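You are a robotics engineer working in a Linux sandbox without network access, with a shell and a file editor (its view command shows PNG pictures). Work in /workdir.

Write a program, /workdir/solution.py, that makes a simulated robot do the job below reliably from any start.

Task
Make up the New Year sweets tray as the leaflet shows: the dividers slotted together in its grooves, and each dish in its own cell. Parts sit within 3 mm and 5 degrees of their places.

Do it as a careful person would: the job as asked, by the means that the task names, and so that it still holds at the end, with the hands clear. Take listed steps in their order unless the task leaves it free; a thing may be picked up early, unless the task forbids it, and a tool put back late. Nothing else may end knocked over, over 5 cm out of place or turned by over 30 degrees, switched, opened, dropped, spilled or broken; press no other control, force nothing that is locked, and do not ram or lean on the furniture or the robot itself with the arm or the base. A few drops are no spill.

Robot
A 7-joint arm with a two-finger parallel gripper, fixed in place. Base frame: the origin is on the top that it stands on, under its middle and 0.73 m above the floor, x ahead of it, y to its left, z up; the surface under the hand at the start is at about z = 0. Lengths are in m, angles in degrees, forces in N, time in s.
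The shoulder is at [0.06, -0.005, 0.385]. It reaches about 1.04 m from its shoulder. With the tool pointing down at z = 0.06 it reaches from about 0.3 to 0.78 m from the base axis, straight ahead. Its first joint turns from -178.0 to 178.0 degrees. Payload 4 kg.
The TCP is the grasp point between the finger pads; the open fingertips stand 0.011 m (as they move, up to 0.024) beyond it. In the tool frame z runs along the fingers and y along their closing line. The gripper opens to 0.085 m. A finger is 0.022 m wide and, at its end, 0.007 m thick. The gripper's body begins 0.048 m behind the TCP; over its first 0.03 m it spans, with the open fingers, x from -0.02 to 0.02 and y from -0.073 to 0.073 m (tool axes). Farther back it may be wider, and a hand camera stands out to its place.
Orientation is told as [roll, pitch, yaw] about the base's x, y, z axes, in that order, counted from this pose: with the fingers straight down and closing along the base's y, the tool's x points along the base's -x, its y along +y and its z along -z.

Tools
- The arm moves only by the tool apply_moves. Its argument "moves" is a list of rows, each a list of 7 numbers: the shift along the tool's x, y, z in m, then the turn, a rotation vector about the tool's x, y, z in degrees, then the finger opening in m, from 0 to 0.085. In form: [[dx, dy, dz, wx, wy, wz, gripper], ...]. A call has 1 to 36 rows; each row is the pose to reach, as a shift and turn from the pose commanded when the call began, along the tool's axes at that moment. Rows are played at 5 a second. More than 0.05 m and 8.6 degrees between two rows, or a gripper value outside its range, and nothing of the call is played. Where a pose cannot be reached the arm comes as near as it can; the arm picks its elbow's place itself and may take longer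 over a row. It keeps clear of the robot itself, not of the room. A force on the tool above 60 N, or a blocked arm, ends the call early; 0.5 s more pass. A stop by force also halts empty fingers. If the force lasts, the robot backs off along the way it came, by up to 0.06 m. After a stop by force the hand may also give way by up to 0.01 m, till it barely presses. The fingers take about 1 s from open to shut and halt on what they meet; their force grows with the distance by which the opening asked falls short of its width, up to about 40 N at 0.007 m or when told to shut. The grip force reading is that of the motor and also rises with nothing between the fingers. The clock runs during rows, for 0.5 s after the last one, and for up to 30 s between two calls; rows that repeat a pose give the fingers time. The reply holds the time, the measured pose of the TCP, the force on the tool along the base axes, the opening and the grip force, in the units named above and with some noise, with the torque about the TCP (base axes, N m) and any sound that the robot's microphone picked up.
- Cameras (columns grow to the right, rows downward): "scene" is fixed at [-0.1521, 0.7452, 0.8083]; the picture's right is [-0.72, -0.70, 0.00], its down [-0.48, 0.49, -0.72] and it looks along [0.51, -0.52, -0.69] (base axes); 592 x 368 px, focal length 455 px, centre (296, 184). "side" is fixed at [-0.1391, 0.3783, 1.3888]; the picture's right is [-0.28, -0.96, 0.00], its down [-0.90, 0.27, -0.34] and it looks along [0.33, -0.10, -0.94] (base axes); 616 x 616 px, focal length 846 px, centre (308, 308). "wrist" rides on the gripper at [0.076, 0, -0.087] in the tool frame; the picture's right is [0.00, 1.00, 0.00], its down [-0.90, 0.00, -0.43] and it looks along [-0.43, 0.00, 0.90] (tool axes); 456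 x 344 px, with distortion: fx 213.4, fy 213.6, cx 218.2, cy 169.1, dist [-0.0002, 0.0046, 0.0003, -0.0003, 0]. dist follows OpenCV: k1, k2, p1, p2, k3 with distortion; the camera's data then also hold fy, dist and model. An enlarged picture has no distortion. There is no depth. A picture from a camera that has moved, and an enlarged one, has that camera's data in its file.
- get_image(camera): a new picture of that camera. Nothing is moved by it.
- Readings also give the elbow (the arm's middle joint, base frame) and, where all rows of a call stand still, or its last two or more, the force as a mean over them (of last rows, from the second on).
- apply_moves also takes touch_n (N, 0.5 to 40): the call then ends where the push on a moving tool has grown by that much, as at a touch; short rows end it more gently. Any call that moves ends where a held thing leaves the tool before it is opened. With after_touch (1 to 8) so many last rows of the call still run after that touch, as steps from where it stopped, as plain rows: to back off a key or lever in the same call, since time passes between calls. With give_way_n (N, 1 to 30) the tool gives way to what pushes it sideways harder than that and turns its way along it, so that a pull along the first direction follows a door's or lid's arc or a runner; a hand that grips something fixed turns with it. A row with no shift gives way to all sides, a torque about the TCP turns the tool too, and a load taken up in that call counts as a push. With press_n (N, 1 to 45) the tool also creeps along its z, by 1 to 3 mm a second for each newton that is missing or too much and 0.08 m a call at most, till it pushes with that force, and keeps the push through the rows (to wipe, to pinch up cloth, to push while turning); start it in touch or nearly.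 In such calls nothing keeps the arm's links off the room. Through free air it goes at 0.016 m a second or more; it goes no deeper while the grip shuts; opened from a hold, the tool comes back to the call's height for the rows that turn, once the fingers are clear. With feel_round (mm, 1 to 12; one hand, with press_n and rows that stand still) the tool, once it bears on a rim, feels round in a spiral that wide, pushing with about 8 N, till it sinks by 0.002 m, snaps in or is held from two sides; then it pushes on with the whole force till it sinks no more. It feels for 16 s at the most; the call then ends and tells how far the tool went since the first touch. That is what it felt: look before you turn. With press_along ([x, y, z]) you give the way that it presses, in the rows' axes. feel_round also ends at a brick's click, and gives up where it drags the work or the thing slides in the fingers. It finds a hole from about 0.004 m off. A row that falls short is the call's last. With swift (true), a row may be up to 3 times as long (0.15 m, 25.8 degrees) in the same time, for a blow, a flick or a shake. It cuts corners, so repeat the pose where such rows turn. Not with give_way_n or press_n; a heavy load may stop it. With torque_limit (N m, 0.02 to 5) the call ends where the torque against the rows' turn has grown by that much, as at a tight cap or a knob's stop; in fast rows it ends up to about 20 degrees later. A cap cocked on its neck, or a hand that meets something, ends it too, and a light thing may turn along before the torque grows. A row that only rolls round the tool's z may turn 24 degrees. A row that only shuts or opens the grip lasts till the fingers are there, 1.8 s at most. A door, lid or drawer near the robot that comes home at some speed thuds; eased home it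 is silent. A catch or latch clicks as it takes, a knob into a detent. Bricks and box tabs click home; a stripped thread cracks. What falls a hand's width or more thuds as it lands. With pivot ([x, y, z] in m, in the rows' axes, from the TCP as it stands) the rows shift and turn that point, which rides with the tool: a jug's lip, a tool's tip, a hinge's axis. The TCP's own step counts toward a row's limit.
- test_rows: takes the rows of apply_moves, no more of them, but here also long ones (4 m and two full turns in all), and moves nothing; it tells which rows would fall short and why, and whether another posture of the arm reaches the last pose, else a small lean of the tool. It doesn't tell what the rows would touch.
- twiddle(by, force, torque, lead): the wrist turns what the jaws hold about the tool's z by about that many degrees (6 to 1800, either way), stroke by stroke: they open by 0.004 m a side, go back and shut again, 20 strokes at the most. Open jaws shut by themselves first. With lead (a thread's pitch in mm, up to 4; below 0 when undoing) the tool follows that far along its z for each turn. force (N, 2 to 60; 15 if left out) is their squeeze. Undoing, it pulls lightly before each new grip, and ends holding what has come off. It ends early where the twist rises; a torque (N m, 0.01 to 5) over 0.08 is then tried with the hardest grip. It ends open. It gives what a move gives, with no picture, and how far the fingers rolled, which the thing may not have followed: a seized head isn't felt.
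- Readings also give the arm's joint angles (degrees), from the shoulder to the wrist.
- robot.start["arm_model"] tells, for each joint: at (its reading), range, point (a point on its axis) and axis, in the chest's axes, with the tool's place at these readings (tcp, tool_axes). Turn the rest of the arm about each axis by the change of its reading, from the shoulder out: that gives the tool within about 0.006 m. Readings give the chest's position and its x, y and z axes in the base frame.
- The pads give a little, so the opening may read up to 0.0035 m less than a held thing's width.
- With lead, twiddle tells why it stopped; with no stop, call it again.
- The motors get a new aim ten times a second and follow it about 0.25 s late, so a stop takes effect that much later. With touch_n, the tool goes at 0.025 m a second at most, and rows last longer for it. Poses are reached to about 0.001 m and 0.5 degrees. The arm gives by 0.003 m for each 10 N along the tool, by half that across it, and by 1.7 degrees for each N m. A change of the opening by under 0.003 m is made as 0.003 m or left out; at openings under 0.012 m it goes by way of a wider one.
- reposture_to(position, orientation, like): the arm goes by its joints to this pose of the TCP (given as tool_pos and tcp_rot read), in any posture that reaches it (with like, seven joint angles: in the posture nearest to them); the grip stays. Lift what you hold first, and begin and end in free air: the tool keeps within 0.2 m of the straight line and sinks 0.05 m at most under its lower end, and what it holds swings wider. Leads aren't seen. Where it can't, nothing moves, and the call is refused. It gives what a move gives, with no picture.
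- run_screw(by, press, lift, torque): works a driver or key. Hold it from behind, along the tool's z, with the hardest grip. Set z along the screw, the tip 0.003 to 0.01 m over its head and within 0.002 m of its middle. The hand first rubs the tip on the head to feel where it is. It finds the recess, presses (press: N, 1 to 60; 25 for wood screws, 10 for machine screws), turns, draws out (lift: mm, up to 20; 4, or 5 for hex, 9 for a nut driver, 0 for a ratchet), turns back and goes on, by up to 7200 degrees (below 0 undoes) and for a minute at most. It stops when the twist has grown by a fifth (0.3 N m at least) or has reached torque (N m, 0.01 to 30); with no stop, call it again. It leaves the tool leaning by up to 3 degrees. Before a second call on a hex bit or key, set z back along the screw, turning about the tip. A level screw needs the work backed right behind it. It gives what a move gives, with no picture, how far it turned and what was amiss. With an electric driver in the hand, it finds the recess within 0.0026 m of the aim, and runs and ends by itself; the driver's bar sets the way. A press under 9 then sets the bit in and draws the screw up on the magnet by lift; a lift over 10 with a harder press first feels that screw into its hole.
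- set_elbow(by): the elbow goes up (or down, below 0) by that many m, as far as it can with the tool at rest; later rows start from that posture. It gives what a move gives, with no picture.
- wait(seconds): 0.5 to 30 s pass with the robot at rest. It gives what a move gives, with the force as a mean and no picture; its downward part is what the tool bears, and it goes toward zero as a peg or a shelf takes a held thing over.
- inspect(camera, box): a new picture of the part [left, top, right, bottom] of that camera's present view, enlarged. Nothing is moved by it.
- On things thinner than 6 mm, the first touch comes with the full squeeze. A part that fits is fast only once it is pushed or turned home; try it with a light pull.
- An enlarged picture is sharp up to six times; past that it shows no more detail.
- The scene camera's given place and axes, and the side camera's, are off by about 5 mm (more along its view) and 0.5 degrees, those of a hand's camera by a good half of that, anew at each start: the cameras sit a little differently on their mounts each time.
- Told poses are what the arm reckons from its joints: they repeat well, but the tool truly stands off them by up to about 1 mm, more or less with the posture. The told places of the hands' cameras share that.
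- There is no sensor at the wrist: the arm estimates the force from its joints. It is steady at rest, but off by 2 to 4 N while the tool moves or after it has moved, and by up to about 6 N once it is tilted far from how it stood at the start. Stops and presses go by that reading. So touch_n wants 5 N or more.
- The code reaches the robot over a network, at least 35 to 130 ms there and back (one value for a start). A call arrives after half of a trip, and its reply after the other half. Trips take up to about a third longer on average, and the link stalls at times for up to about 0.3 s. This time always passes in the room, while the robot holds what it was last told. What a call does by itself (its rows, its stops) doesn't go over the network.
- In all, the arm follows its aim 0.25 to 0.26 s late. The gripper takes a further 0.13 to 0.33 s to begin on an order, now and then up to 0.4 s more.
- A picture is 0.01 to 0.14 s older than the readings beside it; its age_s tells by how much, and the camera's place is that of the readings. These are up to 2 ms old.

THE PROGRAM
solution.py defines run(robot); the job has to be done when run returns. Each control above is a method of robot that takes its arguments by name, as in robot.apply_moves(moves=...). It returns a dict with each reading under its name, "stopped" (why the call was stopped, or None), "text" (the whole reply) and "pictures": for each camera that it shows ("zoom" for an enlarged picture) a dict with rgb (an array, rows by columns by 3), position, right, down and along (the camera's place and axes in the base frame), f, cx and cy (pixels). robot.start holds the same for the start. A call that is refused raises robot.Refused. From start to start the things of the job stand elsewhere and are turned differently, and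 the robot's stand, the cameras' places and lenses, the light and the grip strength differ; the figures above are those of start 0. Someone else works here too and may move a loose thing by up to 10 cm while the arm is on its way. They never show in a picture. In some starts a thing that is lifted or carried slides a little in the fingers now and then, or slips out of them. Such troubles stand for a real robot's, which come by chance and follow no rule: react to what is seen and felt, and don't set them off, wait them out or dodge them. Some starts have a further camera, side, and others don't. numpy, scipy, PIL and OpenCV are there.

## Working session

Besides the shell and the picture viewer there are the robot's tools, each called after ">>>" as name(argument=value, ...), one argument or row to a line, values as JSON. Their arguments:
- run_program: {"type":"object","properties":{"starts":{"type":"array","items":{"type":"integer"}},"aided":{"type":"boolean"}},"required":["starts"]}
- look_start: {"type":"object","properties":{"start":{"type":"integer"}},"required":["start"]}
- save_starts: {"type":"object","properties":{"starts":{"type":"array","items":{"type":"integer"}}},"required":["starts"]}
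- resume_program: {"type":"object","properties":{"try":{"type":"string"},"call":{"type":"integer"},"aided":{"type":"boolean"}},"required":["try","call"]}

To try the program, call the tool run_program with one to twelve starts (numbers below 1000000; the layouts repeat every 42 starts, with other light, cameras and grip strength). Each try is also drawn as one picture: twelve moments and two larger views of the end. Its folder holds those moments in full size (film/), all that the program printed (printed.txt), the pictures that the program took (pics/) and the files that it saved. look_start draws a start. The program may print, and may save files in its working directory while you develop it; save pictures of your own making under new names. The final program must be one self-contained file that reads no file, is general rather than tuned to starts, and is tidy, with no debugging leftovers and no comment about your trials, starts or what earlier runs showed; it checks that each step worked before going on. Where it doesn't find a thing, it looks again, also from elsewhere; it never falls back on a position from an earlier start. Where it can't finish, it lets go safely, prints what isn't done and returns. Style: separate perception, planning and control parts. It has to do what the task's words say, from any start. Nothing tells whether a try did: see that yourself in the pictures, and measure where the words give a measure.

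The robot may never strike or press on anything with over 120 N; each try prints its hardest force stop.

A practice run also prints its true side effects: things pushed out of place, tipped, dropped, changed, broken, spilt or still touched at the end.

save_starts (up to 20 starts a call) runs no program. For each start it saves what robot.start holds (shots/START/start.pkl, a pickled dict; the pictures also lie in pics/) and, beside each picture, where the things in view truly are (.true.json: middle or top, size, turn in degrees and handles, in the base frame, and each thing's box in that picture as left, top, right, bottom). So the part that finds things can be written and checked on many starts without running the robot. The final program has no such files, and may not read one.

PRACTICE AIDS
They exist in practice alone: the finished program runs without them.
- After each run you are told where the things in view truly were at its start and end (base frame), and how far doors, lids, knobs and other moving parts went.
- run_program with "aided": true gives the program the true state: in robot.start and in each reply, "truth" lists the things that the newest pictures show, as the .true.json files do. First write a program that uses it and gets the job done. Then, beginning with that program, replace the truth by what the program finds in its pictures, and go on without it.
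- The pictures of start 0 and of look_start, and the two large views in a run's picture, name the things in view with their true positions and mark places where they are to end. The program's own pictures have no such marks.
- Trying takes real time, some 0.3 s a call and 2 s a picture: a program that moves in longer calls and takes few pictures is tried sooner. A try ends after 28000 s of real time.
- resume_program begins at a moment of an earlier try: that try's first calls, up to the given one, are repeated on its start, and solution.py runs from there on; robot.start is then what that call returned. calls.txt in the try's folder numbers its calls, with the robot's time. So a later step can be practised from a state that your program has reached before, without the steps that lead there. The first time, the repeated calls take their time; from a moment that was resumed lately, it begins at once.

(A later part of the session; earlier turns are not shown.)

```bash
cd /workdir && cat src/p2a*.py src/p2b*.py
```

```text
# ----------------------------------------------------------------------------
# Perception: pictures, colours and outlines
# ----------------------------------------------------------------------------

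WOOD_CHROMA = np.array([0.08, -0.28])

# Hue (degrees), its tolerance, and the band of saturation, in the chroma plane of View.tones.
# A dish's glossy wall takes on some of the board's colour; its lip doesn't.
PAINTS = {
    "wood": (-74, 16, 0.17, 0.44),
    "red": (-4, 15, 0.40, 3.0),
    "orange": (-58, 12, 0.50, 3.0),
    "cream": (-79, 18, 0.13, 0.70),
    "pea": (-120, 20, 0.25, 3.0),
    "yellow": (-77, 13, 0.46, 3.0), "yellow lip": (-83, 16, 0.40, 3.0),
    "green": (-130, 34, 0.20, 3.0), "green lip": (-150, 26, 0.22, 3.0),
    "blue": (114, 30, 0.14, 3.0), "blue lip": (130, 28, 0.16, 3.0),
    "purple": (50, 25, 0.18, 3.0), "purple lip": (67, 20, 0.22, 3.0),
    "pink": (4, 28, 0.17, 0.50), "pink lip": (26, 28, 0.13, 0.55),
}
# Each dish, named by its colour, with the colour of its sweets.
SWEETS = {"yellow": "cream", "green": "white", "white": "red",
          "blue": "orange", "pink": "pea", "purple": "cream"}
# The chroma of each dish's filling as the leaflet prints it.
PRINTS = {"yellow": (0.13, -0.42), "green": (0.06, -0.02), "white": (0.87, -0.04),
          "blue": (0.50, -0.65), "pink": (-0.18, -0.54), "purple": (0.09, -0.30)}


def ramp(value, middle, width):
    """A soft step from 0 to 1."""
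    return np.clip(0.5 + (value - middle) / width, 0.0, 1.0)


def likeness(tones, colour):
    """How well tones match a named colour, from 0 to 1."""
    saturation, light = np.hypot(tones[..., 0], tones[..., 1]), tones[..., 2]
    if colour in ("white", "white lip"):
        return ramp(saturation, 0.17, -0.08) * ramp(light, -0.42, 0.25)
    if colour == "black":
        return ramp(saturation, 0.2, -0.1) * ramp(light, -0.3, -0.4)
    hue, tolerance, least, most = PAINTS[colour]
    off_hue = np.abs(wrapped(np.degrees(np.arctan2(tones[..., 1], tones[..., 0])) - hue))
    return (ramp(off_hue, tolerance, -0.6 * tolerance)
            * ramp(saturation, least, 0.04 + 0.2 * least) * ramp(saturation, most, -0.12))


def log_tones(rgb):
    """Two chroma values and a lightness for each colour; a tint of the light only shifts them."""
    logs = np.log(np.asarray(rgb, np.float32) + 8)
    return np.stack([logs[..., 0] - logs[..., 1], logs[..., 2] - logs[..., 1], logs.mean(axis=-1)], axis=-1)


def sample(image, pixels):
    """The image's values at places between its pixels."""
    if image.ndim == 3:
        return np.stack([sample(image[..., k], pixels) for k in range(image.shape[2])], axis=-1)
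    return ndimage.map_coordinates(image, [pixels[..., 1], pixels[..., 0]], order=1, mode="nearest")


@dataclass
class Calibration:
    """What a camera is off by: its mount (a shift and a turn in its own axes) and the tones of grey."""
    mount: np.ndarray = field(default_factory=lambda: np.zeros(6))
    grey: np.ndarray = field(default_factory=lambda: np.array([0.03, -0.03, 5.0]))


def camera_of(picture):
    """The camera as a picture's data tell it, with right, down and along as its axes."""
    left, _, right = np.linalg.svd(np.stack([picture[key] for key in ("right", "down", "along")], axis=1))
    return Body(np.array(picture["position"], float), left @ right, np.zeros(3))


class View:
    """A picture with its camera. For the wrist camera, hand is the tool's pose and opening."""

    def __init__(self, picture, camera, calibration, hand=None):
        self.rgb = picture["rgb"].astype(np.float32)
        self.camera, self.calibration, self.hand = camera, calibration, hand
        self.size = np.array(self.rgb.shape[1::-1])
        self.focal = np.array([picture["f"], picture.get("fy", picture["f"])])
        self.centre = np.array([picture["cx"], picture["cy"]]) - 0.5
        self.remount(calibration.mount)
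        self.hidden = self._hand_mask()
        self.maps = {}

    def remount(self, mount):
        self.place = self.camera.to_base(mount[:3])
        self.axes = self.camera.axes @ Rotation.from_rotvec(mount[3:]).as_matrix()

    def _hand_mask(self):
        mask = np.zeros(self.rgb.shape[:2], np.uint8)
        if self.hand:
            pose, opening = self.hand
            slack = 0.001 if self.calibration.mount.any() else 0.005
            for part in hand_parts(opening):
                corners = part.reshape(-1, 3)
                corners = corners + slack * np.sign(corners - corners.mean(axis=0))
                cv2.fillConvexPoly(mask, cv2.convexHull(self.project(pose.to_base(corners)).astype(np.int32)), 1)
        return mask > 0

    def project(self, points):
        local = (np.asarray(points) - self.place) @ self.axes
        return self.centre + self.focal * local[..., :2] / np.maximum(local[..., 2:], 1e-3)

    def rays(self, pixels):
        flat = (np.asarray(pixels) - self.centre) / self.focal
        return unit(np.concatenate([flat, np.ones_like(flat[..., :1])], axis=-1) @ self.axes.T)

    def pixel_size(self, points):
        return np.maximum((points - self.place) @ self.axes[:, 2], 1e-3) / self.focal[0]

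    def shows(self, pixels):
        """Whether pixels lie in the picture and clear of the hand."""
        index = np.clip(pixels, 0, self.size - 1).round().astype(int)
        inside = np.all((pixels >= 1) & (pixels <= self.size - 2), axis=-1)
        return inside & ~self.hidden[index[..., 1], index[..., 0]]

    def tones(self, rgb):
        return log_tones(rgb) - self.calibration.grey

    def colour_map(self, colour):
        if colour not in self.maps:
            tones = self.tones(cv2.GaussianBlur(self.rgb, (0, 0), 0.6))
            self.maps[colour] = likeness(tones, colour).astype(np.float32)
        return self.maps[colour]


@dataclass
class Contour:
    """Points on a line round a body, in its own frame, each with a point a little ahead; the body lies to the left.

    The line is the body's edge or, where it has a width, the middle of a narrow band on the body's top.
    """
    points: np.ndarray
    ahead: np.ndarray
    colour: str
    width: float = 0.0


class Outline:
    """Where one view shows a body's contour, looking across it by a span to either side."""

    def __init__(self, view, body, contour, span):
        points = body.to_base(contour.points)
        pixels, scale = view.project(points), view.pixel_size(points)
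        along = unit(view.project(body.to_base(contour.ahead)) - pixels)
        normals = np.stack([-along[:, 1], along[:, 0]], axis=1)
        pixel = float(np.median(scale))
        step = max(0.5, span / pixel / 30)
        if contour.width:
            brim = contour.points + contour.width / 2 * unit(np.cross(contour.ahead - contour.points, UP))
            side = np.maximum(np.abs(np.sum((view.project(body.to_base(brim)) - pixels) * normals, axis=1)), 1.0)
        else:
            side = np.full(len(points), max(1.6, 0.0009 / pixel, 2 * step))
        count = int(np.ceil((span / pixel + side.max()) / step))
        offsets = np.arange(-count, count + 1) * step
        lines = pixels[:, None] + offsets[:, None] * normals[:, None]
        spread = max(1.0, 0.0004 / pixel) * along[:, None]
        rgb = np.mean([sample(view.rgb, lines + k * spread) for k in (-1, 0, 1)], axis=0)
        clear = view.shows(lines).astype(float)

        def aside(values, way):
            places = np.indices(values.shape, dtype=float)
            places[1] += way * side[:, None] / step
            return ndimage.map_coordinates(values, places, order=1)

        slope = ndimage.gaussian_filter1d(rgb, max(1.0, 0.9 / step), axis=1, order=1) / step
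        contrast, member = np.sqrt(np.linalg.norm(slope, axis=-1)), likeness(view.tones(rgb), contour.colour)
        if contour.width:
            contrast = (aside(contrast, -1) + aside(contrast, 1)) / 2
        else:
            member = np.maximum(aside(member, -1) - 0.8 * aside(member, 1), 0)
        usable = aside(clear, -1) * aside(clear, 1) > 0.99
        shifts, scores = best_peaks(contrast, member * usable * (1 - 0.5 * (offsets / offsets[-1]) ** 2))
        found = usable[:, count] & (scores > 0.4)
        self.view, self.in_view = view, int(usable[:, count].sum())
        self.points, self.normals, self.scale = contour.points[found], normals[found], scale[found]
        self.edges = (pixels + (shifts - count)[:, None] * step * normals)[found]

    def misses(self, body):
        """How far, in m, each edge lies off the body's contour."""
        return np.sum((self.edges - self.view.project(body.to_base(self.points))) * self.normals, axis=1) * self.scale


def best_peaks(curves, weights):
    """For each curve, the place of its best peak between the samples, and that peak's weighted height."""
    before, after = np.roll(curves, 1, axis=1), np.roll(curves, -1, axis=1)
    scores = curves * weights * ((curves >= before) & (curves > after))
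    best = np.arange(len(curves)), scores.argmax(axis=1)
    fine = 0.5 * (after - before)[best] / np.maximum((2 * curves - before - after)[best], 1e-6)
    return best[1] + np.clip(fine, -1, 1), scores[best]


def outlines_of(views, body, contours_of, span):
    return [Outline(view, body, contour, span) for view in views for contour in contours_of(body, view)
            if len(contour.points)]


def fit_body(views, body, contours_of, freedom, spans, frame=np.eye(3)):
    """Fits a body to its outlines, searching less widely each time.

    freedom holds about how far it may be shifted (m) and turned (degrees) along the frame's axes.
    Gives the body and the share of its visible outline that the pictures bear out.
    """
    freedom = np.asarray(freedom, float)
    free = np.flatnonzero(freedom)

    def placed(values):
        change = np.zeros(6)
        change[free] = values * freedom[free]
        return body.moved(frame @ change[:3], turn(frame @ change[3:]))

    def misses(values):
        fitted = placed(values)
        return np.concatenate([outline.misses(fitted) for outline in outlines])

    def costs(values, noise):
        off = misses(values) / noise
        return np.append(np.sign(off) * np.sqrt(np.log1p(off ** 2)), 0.5 * values)

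    values = np.zeros(len(free))
    for span in spans:
        outlines = outlines_of(views, placed(values), contours_of, span)
        if sum(len(outline.points) for outline in outlines) < 8:
            return body, 0.0
        values = least_squares(costs, values, args=(span / 5,), max_nfev=15).x
    tolerance = max(0.0004, 0.7 * max(view.pixel_size(body.centre) for view in views))
    agreed = np.sum(np.abs(misses(values)) < tolerance)
    return placed(values), float(agreed / max(sum(outline.in_view for outline in outlines), 20))


def straight_edges(corners, counts, inset):
    """Points along the sides of a polygon, and points a little ahead of them."""
    points, ahead = [], []
    for start, end, count in zip(corners, np.roll(corners, -1, axis=0), counts):
        length = np.linalg.norm(end - start)
        margin = min(inset, 0.3 * length)
        distances = np.linspace(margin, length - margin, count)[:, None]
        points.append(start + distances * (end - start) / length)
        ahead.append(start + (distances + 0.001) * (end - start) / length)
    return np.concatenate(points), np.concatenate(ahead)


def facing_away(points, ahead, eye):
    """Those points of a top face's edges whose side faces are turned away from the eye."""
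    hidden = np.sum((eye - points) * np.cross(unit(ahead - points), UP), axis=1) < -0.004
    return points[hidden], ahead[hidden]


def top_corners(size):
    return np.array([[1, -1, 1], [1, 1, 1], [-1, 1, 1], [-1, -1, 1]]) * np.asarray(size) / 2


def silhouette(points, eye, count):
    """Evenly spread points on the outline of a convex body as seen from the eye, and points ahead."""
    sight = turn(turn_between(UP, unit(points.mean(axis=0) - eye)))
    local = (points - eye) @ sight
    flat = local[:, :2] / local[:, 2:]
    ring = cv2.convexHull(flat.astype(np.float32), clockwise=True, returnPoints=False)[:, 0]
    ring = np.append(ring, ring[0])
    length = np.append(0, np.cumsum(np.linalg.norm(np.diff(flat[ring], axis=0), axis=1)))
    stations = (np.arange(count) + 0.5) / count * length[-1]
    return [np.stack([np.interp(at, length, points[ring, k]) for k in range(3)], axis=1)
            for at in (stations, stations + 0.1 / count * length[-1])]


# ----------------------------------------------------------------------------
# Perception: the things of the job
# ----------------------------------------------------------------------------

class Plan:
    """The table within the arm's reach, seen from above on a grid."""

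    STEP = 0.004
    GRID = np.stack(np.meshgrid(np.arange(0.0, 0.72, STEP), np.arange(-0.6, 1.0, STEP), indexing="ij"), axis=-1)

    @classmethod
    def points(cls, height):
        return np.dstack([cls.GRID, np.full(cls.GRID.shape[:2], height)])

    @classmethod
    def near(cls, point, distance):
        return np.linalg.norm(cls.GRID - point[:2], axis=-1) < distance

    @classmethod
    def paint(cls, views, colour, height, shift=0.0):
        """The colour's likeness at this height, mostly from the views that look down most steeply."""
        points = cls.points(height) + (shift, shift, 0)
        total, weights = np.zeros((2,) + points.shape[:2], np.float32)
        for view in views:
            pixels = view.project(points)
            weight = view.shows(pixels) * unit(view.place - points)[..., 2] ** 12
            total += weight * sample(view.colour_map(colour), pixels)
            weights += weight
        return total / np.maximum(weights, 1e-12)

    @classmethod
    def mean_over(cls, values, size, yaw, hole=(0.0, 0.0)):
        """The mean of the values over a turned rectangle, less a hole, about each place."""
        reach = int(np.hypot(*size) / 2 / cls.STEP) + 2
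        offsets = np.stack(np.meshgrid(*[np.arange(-reach, reach + 1) * cls.STEP] * 2, indexing="ij"), axis=-1)
        own = np.abs(offsets @ turn(UP * yaw)[:2, :2])
        outer, inner = (ramp(own, np.array(s) / 2, -cls.STEP).prod(axis=-1) * any(s) for s in (size, hole))
        kernel = (outer - inner).astype(np.float32)
        return cv2.filter2D(values, -1, kernel / kernel.sum(), borderType=cv2.BORDER_CONSTANT)

    @classmethod
    def best(cls, score_at, yaws):
        """The highest score over all places and these yaws, with its place and yaw."""
        found = []
        for yaw in yaws:
            score = score_at(yaw)
            index = np.unravel_index(score.argmax(), score.shape)
            found.append((float(score[index]), cls.GRID[index], float(yaw)))
        return max(found, key=lambda item: item[0])


def spot_tray(view):
    """The tray, roughly: a red floor in a dark frame."""
    red, black = (Plan.paint([view], colour, TRAY_RIM) for colour in ("red", "black"))
    inner = TRAY_SIZE - 2 * TRAY_WALL

    def score_at(yaw):
        return (Plan.mean_over(red, inner, yaw) - Plan.mean_over(red, TRAY_SIZE + 0.03, yaw, TRAY_SIZE)
                + 0.5 * Plan.mean_over(black, TRAY_SIZE, yaw, inner))

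    score, place, yaw = Plan.best(score_at, np.arange(-90, 90, 5))
    if score < 0.6:
        return None
    height = TRAY_RIM - BOARD_TOP
    return Body.standing(level(place, TRAY_RIM - height / 2), yaw, np.append(TRAY_SIZE, height))


def tray_contours(tray, view):
    """The outer edges of the rim that stand out against the board."""
    rim = straight_edges(top_corners(tray.size), (40, 28, 40, 28), 0.006)
    return [Contour(*facing_away(*rim, tray.to_own(view.place)), "black")]


def fit_tray(views, tray, spans=(0.004, 0.002)):
    return fit_body(views, tray, tray_contours, (spans[0], spans[0], 0, 0, 0, 2), spans)


def balance_colours(views, tray, calibration):
    """Takes the tones of grey from the wood round the tray."""
    ring = tray.to_base(straight_edges(top_corners(tray.size + 0.06), (40,) * 4, 0.0)[0])
    ring[:, 2] = BOARD_TOP
    tones = np.concatenate([log_tones(sample(view.rgb, view.project(ring)[view.shows(view.project(ring))]))
                            for view in views])
    calibration.grey = np.median(tones, axis=0) - np.append(WOOD_CHROMA, -0.1)


def calibrate(views, tray, calibration):
    """Finds the wrist camera's mount together with the tray, from views of it from several sides."""
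    spread = np.array([0.003] * 3 + [0.005] * 3 + [0.02, 0.02, 3.0])

    def placed(values):
        change = values * spread
        for view in views:
            view.remount(change[:6])
        return tray.moved(np.append(change[6:8], 0), turn(UP * change[8]))

    def misses(values):
        fitted = placed(values)
        return np.concatenate([outline.misses(fitted) for outline in outlines])

    values = np.zeros(9)
    for span in (0.014, 0.006, 0.003, 0.002):
        outlines = outlines_of(views, placed(values), tray_contours, span)
        values = least_squares(lambda v: np.append(misses(v) / (span / 8), 2 * v), values, loss="soft_l1").x
    if np.sum(np.abs(misses(values)) < 0.0007) < 0.6 * max(sum(o.in_view for o in outlines), 200):
        return None
    calibration.mount = values[:6] * spread[:6]
    return placed(values)


def find_board(views, tray):
    """The board: pale wood on the dark table."""
    wood = Plan.paint(views, "wood", BOARD_TOP)

    def score_at(yaw):
        return (Plan.mean_over(wood, BOARD_SIZE, yaw, BOARD_SIZE - 0.05)
                - Plan.mean_over(wood, BOARD_SIZE + 0.05, yaw, BOARD_SIZE))

    score, place, yaw = Plan.best(score_at, tray.yaw + np.arange(-90, 90, 3))
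    if score < 0.35:
        return None
    board = Body.standing(level(place, BOARD_TOP / 2), yaw, np.append(BOARD_SIZE, BOARD_TOP))
    contour = Contour(*straight_edges(top_corners(board.size), (60, 30, 60, 30), 0.01), "wood")
    return fit_body(views, board, lambda *_: [contour], (0.01, 0.01, 0, 0, 0, 2), (0.012, 0.006))[0]


def spot_divider(views, length, free):
    """The likeliest standing divider of this length where the plan is free; None where there is none."""
    top = BOARD_TOP + RACK_FLOOR + DIVIDER_HEIGHT
    red = np.max([Plan.paint(views, "red", top - 0.003, shift) for shift in (-0.0015, 0, 0.0015)], axis=0)
    red = (red * free).astype(np.float32)

    def score_at(yaw):
        middle = Plan.mean_over(red, (0.6 * length, 0.008), yaw)
        ends = Plan.mean_over(red, (length, 0.008), yaw, (0.6 * length, 0.008))
        return (np.minimum(middle, ends) - Plan.mean_over(red, (length + 0.04, 0.008), yaw, (length, 0.008))
                - Plan.mean_over(red, (length, 0.07), yaw, (length, 0.045)))

    findings = []
    for _ in range(3):
        score, place, yaw = Plan.best(score_at, np.arange(-90, 90, 3))
        guess = Body.standing(level(place, top - DIVIDER_HEIGHT / 2), yaw, (length, DIVIDER_THICKNESS, DIVIDER_HEIGHT))
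        red[guess.box_distance(Plan.points(guess.centre[2])) < 0.02] = 0
        divider, share = fit_body(views, guess, divider_contours, (0.005, 0.005, 0, 0, 0, 3), (0.008, 0.004))
        findings.append((score * share, divider))
    certainty, divider = max(findings, key=lambda finding: finding[0])
    return divider if certainty > 0.15 else None


def rack_under(divider):
    """The two blocks that a divider stands in."""
    offset, *size = RACK_BLOCKS[divider.size[0]]
    return [Body.standing(level(divider.to_base((side * offset, 0, 0)), BOARD_TOP + RACK_HEIGHT / 2), divider.yaw,
                          (*size, RACK_HEIGHT)) for side in (-1, 1)]


def divider_contours(divider, view):
    """The top of a divider as a band, and those of its ends that stand out against the ground."""
    length, width, height = divider.size
    middle = np.linspace((0.005 - length / 2, 0, height / 2), (length / 2 - 0.005, 0, height / 2), 80)
    ends = straight_edges(top_corners(divider.size - (DIVIDER_CHAMFER, 0, 0)), (6, 0, 6, 0), 0.002)
    return [Contour(middle, middle + (0.001, 0, 0), "red", width),
            Contour(*facing_away(*ends, divider.to_own(view.place)), "red")]


def fit_divider(views, divider):
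    """A standing divider as close views show it, set square in its rack where it all but is so; else None."""
    divider, share = fit_body(views, divider, divider_contours, (0.006, 0.006, 0.003, 0, 3, 3),
                              (0.008, 0.003, 0.0015), divider.axes)
    racked = BOARD_TOP + RACK_FLOOR + DIVIDER_HEIGHT / 2
    if divider.tilt < 2 and abs(divider.centre[2] - racked) < 0.0025:
        divider = Body.standing(level(divider.centre, racked), divider.yaw, divider.size)
    return divider if share > 0.6 else None


def find_leaflet(view):
    """The leaflet, placed by the black frame of its drawing of the tray from above."""
    green = cv2.GaussianBlur(view.rgb[..., 1], (0, 0), 0.7)
    paper = cv2.dilate(green, np.ones((9, 9), np.uint8))
    rise = np.sin(np.radians(LEAFLET_SLOPE))
    heights = rise * (LEAFLET_SIZE[0] / 2 + PANEL_PLACE[0] + PANEL_SIZE[0] / 2 * np.array([-1, -1, 1, 1]))
    for darkness in (0.5, 0.4, 0.6, 0.3):
        for outline in cv2.findContours((green < darkness * paper).astype(np.uint8),
                                        cv2.RETR_LIST, cv2.CHAIN_APPROX_SIMPLE)[0]:
            corners = cv2.approxPolyDP(outline, 0.02 * cv2.arcLength(outline, True), True)[:, 0]
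            if len(corners) != 4:
                continue
            for first in range(4):
                rays = view.rays(np.roll(corners, first, axis=0))
                points = view.place + rays * ((heights - view.place[2]) / np.minimum(rays[:, 2], -0.01))[:, None]
                sides = np.roll(points, -1, axis=0) - points
                if (np.abs(np.linalg.norm(sides, axis=1) / np.tile(PANEL_SIZE[::-1], 2) - 1).max() < 0.1
                        and np.abs(unit(sides[0] - sides[2]) @ unit(sides[1] - sides[3])) < 0.1
                        and abs(angle_between(sides[1] - sides[3], UP) + LEAFLET_SLOPE - 90) < 12):
                    across = bearing(sides[0] - sides[2]) + 90
                    axes = turn(UP * wrapped(across, bearing(sides[1]), 180)) @ turn([0, -LEAFLET_SLOPE, 0])
                    return Body(points.mean(axis=0) - axes @ PANEL_PLACE, axes, LEAFLET_SIZE)
    return None


def read_leaflet(view, leaflet):
    """The colour of the dish that the leaflet shows in each of CELLS, or None where it is unclear."""
    def tones_at(points):
        return log_tones(sample(view.rgb, view.project(leaflet.to_base(PANEL_PLACE + points))).mean(axis=-2))

    border = straight_edges(top_corners(np.append(PANEL_SIZE + 0.009, 0)), (10,) * 4, 0.0)[0]
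    disc = np.concatenate([circle(radius, 0, 24) for radius in (0.004, 0.008, 0.011)])
    drawn = tones_at(CELLS[:, None] * PANEL_SIZE[1] / TRAY_SIZE[1] + disc) - tones_at(border)
    costs = np.linalg.norm(drawn[:, None, :2] - np.array(list(PRINTS.values())), axis=-1)
    cells, dishes = linear_sum_assignment(costs ** 2)
    return [list(PRINTS)[k] for k in dishes] if costs[cells, dishes].max() < 0.4 else None
```

```bash
cd /workdir && cat src/p2c*.py src/p2d*.py
```

```text
DISH_HULL = np.concatenate([circle(radius, height) for radius, height in DISH_PROFILE])


def dish_contours(colour, dish, view):
    """A dish's lip where the view shows it well; else its silhouette, which the glossy wall makes less sure."""
    eye = dish.to_own(view.place)
    slant = angle_between(unit(eye - UP * DISH_HEIGHT / 2), UP)
    if max(slant, dish.tilt) < 60 and view.pixel_size(dish.centre) < 0.4 * DISH_WALL:
        lip = circle(DISH_RADIUS - DISH_WALL / 2, DISH_HEIGHT / 2, 72)
        return [Contour(lip, lip @ turn(-UP), colour + " lip", DISH_WALL)]
    return [Contour(*silhouette(DISH_HULL, eye, 72), colour)]


def dish_patches():
    """Points on a dish with their normals and areas, and which of them are sweets."""
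    top = DISH_HEIGHT / 2
    rings = [(DISH_RADIUS, height, 10, 0, 0.0025) for height in (-0.012, 0.002, 0.016)]
    rings += [(DISH_RADIUS - 0.001, top, 16, 1, 0.0006), (0.015, -top, 6, -1, 0.0018),
              (0.007, top - 0.004, 4, 1, 0.0005), (0.016, top - 0.004, 8, 1, 0.001)]
    points, normals, areas = [], [], []
    for radius, height, count, facing, area in rings:
        ring = circle(radius, height, count) @ turn(UP * height * 1000)
        points.append(ring)
        normals.append(np.tile(UP * facing, (count, 1)) if facing else unit(ring * [1, 1, 0]))
        areas.append(np.full(count, area / count))
    points = np.concatenate(points)
    return points, np.concatenate(normals), np.concatenate(areas), np.arange(len(points)) >= len(points) - 12


def dish_scores(views, colour, centres, up):
    """How well the views show a dish's colours, and not beyond it, at each of these places."""
    own, normals, areas, sweets = dish_patches()
    axes = dish_at(np.zeros(3), up).axes
    points = centres[:, None] + own @ axes.T
    total, seen = np.zeros((2, len(centres)))
    for view in views:
        paint, pixels = view.colour_map(colour), view.project(points)
        facing = np.sum(unit(view.place - points) * (normals @ axes.T), axis=-1)
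        weight = areas * np.maximum(facing - 0.15, 0) * view.shows(pixels)
        match = sample(paint, pixels)
        filling = sample(view.colour_map(SWEETS[colour]), pixels[:, sweets])
        match[:, sweets] = np.maximum(0.7 * filling, 0.3 * match[:, sweets])
        around = sample(paint, view.project(centres[:, None] + circle(0.045, 0, 12) @ view.axes.T)).mean(axis=1)
        total += np.sum(weight * (match - around[:, None]), axis=1)
        seen += weight.sum(axis=1)
    return total / np.maximum(seen, 0.0012)


def dish_stances():
    """The ways that a dish may rest, also on other things: where its mouth faces, and its middle's height."""
    tilts = {0: 1, 20: 6, 50: 8, 90: 12, 135: 8, 180: 1}  # each in so many directions
    for rise, (tilt, count) in itertools.product((0.0, 0.02, 0.04), tilts.items()):
        for angle in np.arange(count) * 360 / count:
            yield turn(tilt * heading(angle)) @ UP, rise + (DISH_RADIUS if 30 < tilt < 150 else DISH_HEIGHT / 2)


def dish_candidates(views, colour, allowed, count):
    """The places on the plan where a dish's colours stand out most, at its usual height and on top of others."""
    places = []
    for height in (0.045, 0.1):
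        wall, sweets = (Plan.paint(views, name, height) for name in (colour, SWEETS[colour]))
        wall = Plan.mean_over(wall, (0.07, 0.07), 0) - Plan.mean_over(wall, (0.12, 0.12), 0, (0.1, 0.1))
        score = np.maximum(wall, 0) * (0.4 + Plan.mean_over(sweets, (0.035, 0.035), 0)) * allowed
        peaks = np.argwhere((score == ndimage.maximum_filter(score, 11)) & (score > 0.01))
        best = [Plan.GRID[tuple(index)] for index in sorted(peaks, key=lambda index: -score[tuple(index)])[:count]]
        places += [place for place in best if all(gap(place, other) > 0.012 for other in places)]
    return places


def fit_dish(views, dish, colour, spans=(0.008, 0.004, 0.002, 0.0012)):
    return fit_body(views, dish, partial(dish_contours, colour), (0.01, 0.01, 0.008, 20, 20, 0), spans, dish.axes)


def settled(views, dish, colour, support):
    """A fitted dish, set square on the ground where it all but stands or lies on it."""
    ground = float(support(dish.centre[:2]))
    if dish.tilt < 9 and abs(dish.centre[2] - ground - DISH_HEIGHT / 2) < 0.006:
        dish, spin = dish_at(level(dish.centre, ground + DISH_HEIGHT / 2)), 0
    elif abs(dish.tilt - 90) < 9 and abs(dish.centre[2] - ground - DISH_RADIUS) < 0.006:
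        dish, spin = dish_at(level(dish.centre, ground + DISH_RADIUS), level(dish.up, 0)), 5
    else:
        return dish
    return fit_body(views, dish, partial(dish_contours, colour), (0.004, 0.004, 0, 0, 0, spin), (0.003, 0.0015))[0]


def dish_guesses(views, colour, place, support):
    """Poses for a dish near a place on the plan: upright on the ground first, then the others from the likeliest."""
    places = place + np.array(list(itertools.product(np.arange(-0.02, 0.021, 0.005), repeat=2)))
    ground = support(places)

    def best(up, height):
        centres = np.column_stack([places, ground + height])
        scores = dish_scores(views, colour, centres, up)
        return scores.max(), dish_at(centres[scores.argmax()], up)

    first, *others = dish_stances()
    yield best(*first)
    yield from sorted(itertools.starmap(best, others), key=lambda guess: -guess[0])


def dish_findings(views, colour, allowed, support, tries):
    """Dishes of this colour that the views may show where the plan allows, as (certainty, dish).

    At each place so many poses are tried at the most.
    """
    for place in dish_candidates(views, colour, allowed, 3):
        for score, guess in itertools.islice(dish_guesses(views, colour, place, support), tries):
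            if score > 0.1:
                dish, share = fit_dish(views, guess, colour)
                yield share * dish_scores(views, colour, dish.centre[None], dish.up)[0], dish
                if share > 0.65:
                    break


def spot_dishes(views, allowed, support, known, roughly=False):
    """The dishes that the views show apart from the known ones, by colour; allowed tells where to look for each."""
    tries, least = (3, 0.1) if roughly else (20, 0.25)
    findings = [(certainty, colour, dish) for colour, plan in allowed.items()
                for certainty, dish in dish_findings(views, colour, plan, support, tries) if certainty > least]
    dishes = {}
    for _, colour, dish in sorted(findings, key=lambda finding: -finding[0]):
        if colour not in dishes and all(np.linalg.norm(dish.centre - other.centre) > 0.036
                                        for other in (*known, *dishes.values())):
            dishes[colour] = dish
    return {colour: settled(views, dish, colour, support) for colour, dish in dishes.items()}


class EdgeView:
    """The edges of red things in a view, less those of known boxes.

    An edge is a complex number: its size goes up to 1, and its angle is twice that of the edge's normal.
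    """

    def __init__(self, view, known):
        self.view = view
        logs = cv2.GaussianBlur(np.log(view.rgb + 20), (0, 0), 0.7)
        down, right = np.gradient(logs, axis=(0, 1))
        edges = np.sum((right + 1j * down) ** 2, axis=-1)
        edges /= ndimage.maximum_filter(np.abs(edges), 5) + 0.04 ** 2
        wanted = cv2.dilate(view.colour_map("red"), np.ones((5, 5), np.uint8)) * ~view.hidden
        for box in known:
            pixels = view.project(box.corners()).round().astype(int)
            for first, second in itertools.combinations(range(8), 2):
                if first ^ second in (1, 2, 4):
                    cv2.line(wanted, pixels[first], pixels[second], 0.3, 2)
        self.edges = np.pad((edges * wanted)[1:-1, 1:-1], 1)

    def support(self, points, directions):
        """How well the view bears out edges through these points along these directions."""
        pixels = self.view.project(points)
        along = (self.view.project(points + 0.001 * directions) - pixels) @ (1, 1j)
        return np.maximum(-np.real(sample(self.edges, pixels) * np.exp(-2j * np.angle(along))), 0)

    def sight_planes(self, count):
        """The normals of the planes through the camera and the strongest straight lines."""
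        rows, columns = np.nonzero(np.abs(self.edges) > 0.3)
        pixels, edges = np.column_stack([columns, rows]) - self.view.centre, self.edges[rows, columns]
        angles, reach = np.radians(np.arange(0, 180, 0.5)), int(self.view.size.sum() + self.view.centre.sum())
        normals = np.column_stack([np.cos(angles), np.sin(angles)])
        votes = np.array([np.bincount((pixels @ normal + reach).round().astype(int),
                                      np.maximum(np.real(edges * np.exp(-2j * angle)), 0) ** 3, 2 * reach)
                          for angle, normal in zip(angles, normals)])
        votes *= votes == ndimage.maximum_filter(votes, (9, 5))
        best, offsets = np.unravel_index(np.argsort(-votes, axis=None)[:count], votes.shape)
        return unit(np.column_stack([normals[best] * self.view.focal, reach - offsets]) @ self.view.axes.T)


def long_edges(edge_views, length, middle, count):
    """The likeliest straight edges of this length near a point, as their middles and directions."""
    centres, directions = [], []
    for (one, planes), (other, others) in itertools.combinations(
            [(seen.view.place, seen.sight_planes(20)) for seen in edge_views], 2):
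        for first, second in itertools.product(planes, others):
            direction = unit(np.cross(first, second))
            if abs(first @ second) < 0.985 and abs(direction[2]) < 0.6:
                directions.append(direction)
                centres.append(np.linalg.solve([first, second, direction],
                                               [first @ one, second @ other, direction @ middle]))
    directions = np.reshape(directions, (-1, 1, 3))
    points = np.reshape(centres, (-1, 1, 3)) + np.arange(-0.25, 0.25, 0.004)[:, None] * directions
    support = sum(seen.support(points, directions) for seen in edge_views) * (np.abs(points[..., 2] - 0.05) < 0.055)
    scores = ndimage.uniform_filter1d(support, int(length / 0.004), axis=1, mode="constant")
    return [(points[k, scores[k].argmax()], directions[k, 0]) for k in np.argsort(-scores.max(axis=1))[:count]]


def divider_scores(edge_views, size, centres, axes):
    """How well the views bear out a divider's edges and colour in each of these poses."""
    signs = list(itertools.product((-1, 1), repeat=2))
    own = np.array([(x, y, z) for y, z in signs for x in np.linspace(-0.93, 0.93, 12)]
                   + [(x, y, z) for x, y in signs for z in np.linspace(-0.7, 0.7, 4)])
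    bounds = np.trunc(own)  # the two faces that meet at each point
    points = centres[:, None] + np.einsum("nij,mj->nmi", axes, own * size / 2)
    inside = centres[:, None] + np.einsum("nij,mj->nmi", axes, own[:24] * size / 2 * (1, 0, 0.6))
    directions = np.einsum("nij,mj->nmi", axes, 1 - np.abs(bounds))
    total = 0.0
    for seen in edge_views:
        eyes = np.einsum("nij,ni->nj", axes, seen.view.place - centres)
        facing = np.any(eyes[:, None] * bounds > size / 2, axis=-1)
        red = sample(seen.view.colour_map("red"), seen.view.project(inside)).mean(axis=1)
        total += np.sum(seen.support(points, directions) * facing, axis=1) / facing.sum(axis=1) * (0.3 + 0.7 * red)
    return total / len(edge_views)


def refine_divider(edge_views, divider, spread=1.0):
    """Climbs to the pose that the views bear out best by trying poses round it. Gives its score and the divider."""
    spread = spread * np.array([0.01, 0.0015, 0.0015, 8.0, 1.0, 1.0])
    noise = np.random.default_rng(0)
    for narrowing in np.geomspace(1, 0.15, 12):
        changes = noise.normal(size=(120, 6)) * spread * narrowing * (noise.random((120, 6)) < 0.6)
        centres, axes = divider.to_base(changes[:, :3]), divider.axes @ turn(changes[:, 3:])
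        scores = divider_scores(edge_views, divider.size, centres, axes)
        change = changes[np.argsort(-scores)[:4]].mean(axis=0)
        divider = Body(divider.to_base(change[:3]), divider.axes @ turn(change[3:]), divider.size)
    return scores.max(), divider


def right_way_up(views, divider):
    """The divider with its z axis toward the edge that belongs on top, as its notches tell."""
    stations, side = ((-CELL_PITCH / 2, CELL_PITCH / 2), 1) if divider.size[0] == LONG else ((0.0,), -1)
    evidence = 0.0
    for view, way in itertools.product(views, (-1, 1)):
        face = np.sign(divider.to_own(view.place)[1]) * DIVIDER_THICKNESS / 2
        strips = [[[(station + shift, face, way * height) for height in (0.005, 0.008, 0.011)]
                   for shift in np.arange(-0.009, 0.0091, 0.001)] for station in stations]
        tones = np.log(sample(view.rgb, view.project(divider.to_base(strips))) + 20).mean(axis=2)
        bends = np.linalg.norm(tones[:, 6:-6] - (tones[:, :-12] + tones[:, 12:]) / 2, axis=-1).max(axis=1)
        evidence += way * bends.min() * unit(divider.to_own(view.place))[1] ** 2
    return divider if evidence * side > 0 else divider.rolled(180)


def squared(views, divider):
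    """A found divider the right way round, and set square where it all but stands or lies flat."""
    lean = wrapped(divider.roll, period=180)
    if abs(lean) < 30:
        divider = divider.rolled(lean - divider.roll)
        return divider.rolled(-lean, DIVIDER_HEIGHT / 2) if abs(lean) < 14 else divider
    divider = right_way_up(views, divider)
    slope = wrapped(divider.roll, period=90)
    return divider.rolled(-slope) if abs(slope) < 10 else divider


def spot_fallen_divider(views, length, middle, known):
    """A divider in any pose near a point and clear of the known boxes; None where the views show none."""
    edge_views = [EdgeView(view, known) for view in views]
    size = np.array([length, DIVIDER_THICKNESS, DIVIDER_HEIGHT])
    guesses = []
    for centre, direction in long_edges(edge_views, length, middle, 30):
        across = unit(np.cross(UP, direction))
        rolls = turn(np.outer(np.arange(0, 360, 10), direction))
        axes = np.tile(rolls @ np.column_stack([direction, across, np.cross(direction, across)]), (2, 1, 1))
        corners = np.repeat([(0, -1, 1), (0, 1, 1)], len(rolls), axis=0) * size / 2
        centres = centre - np.einsum("nij,nj->ni", axes, corners)
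        scores = divider_scores(edge_views, size, centres, axes)
        guesses.append((scores.max(), Body(centres[scores.argmax()], axes[scores.argmax()], size)))

    def is_clear(divider):
        spine = divider.to_base(np.linspace(-size / 2, size / 2, 20) * (1, 0, 0))
        return divider.centre[2] > 0 and all(np.mean(box.box_distance(spine) < 0) < 0.25 for box in known)

    guesses = [guess for _, guess in sorted(guesses, key=lambda guess: -guess[0]) if is_clear(guess)]
    findings = [refine_divider(edge_views, guess) for guess in guesses[:8]]
    score, divider = max(findings, key=lambda finding: finding[0] * is_clear(finding[1]), default=(0, None))
    return squared(views, divider) if score > 0.2 else None
```

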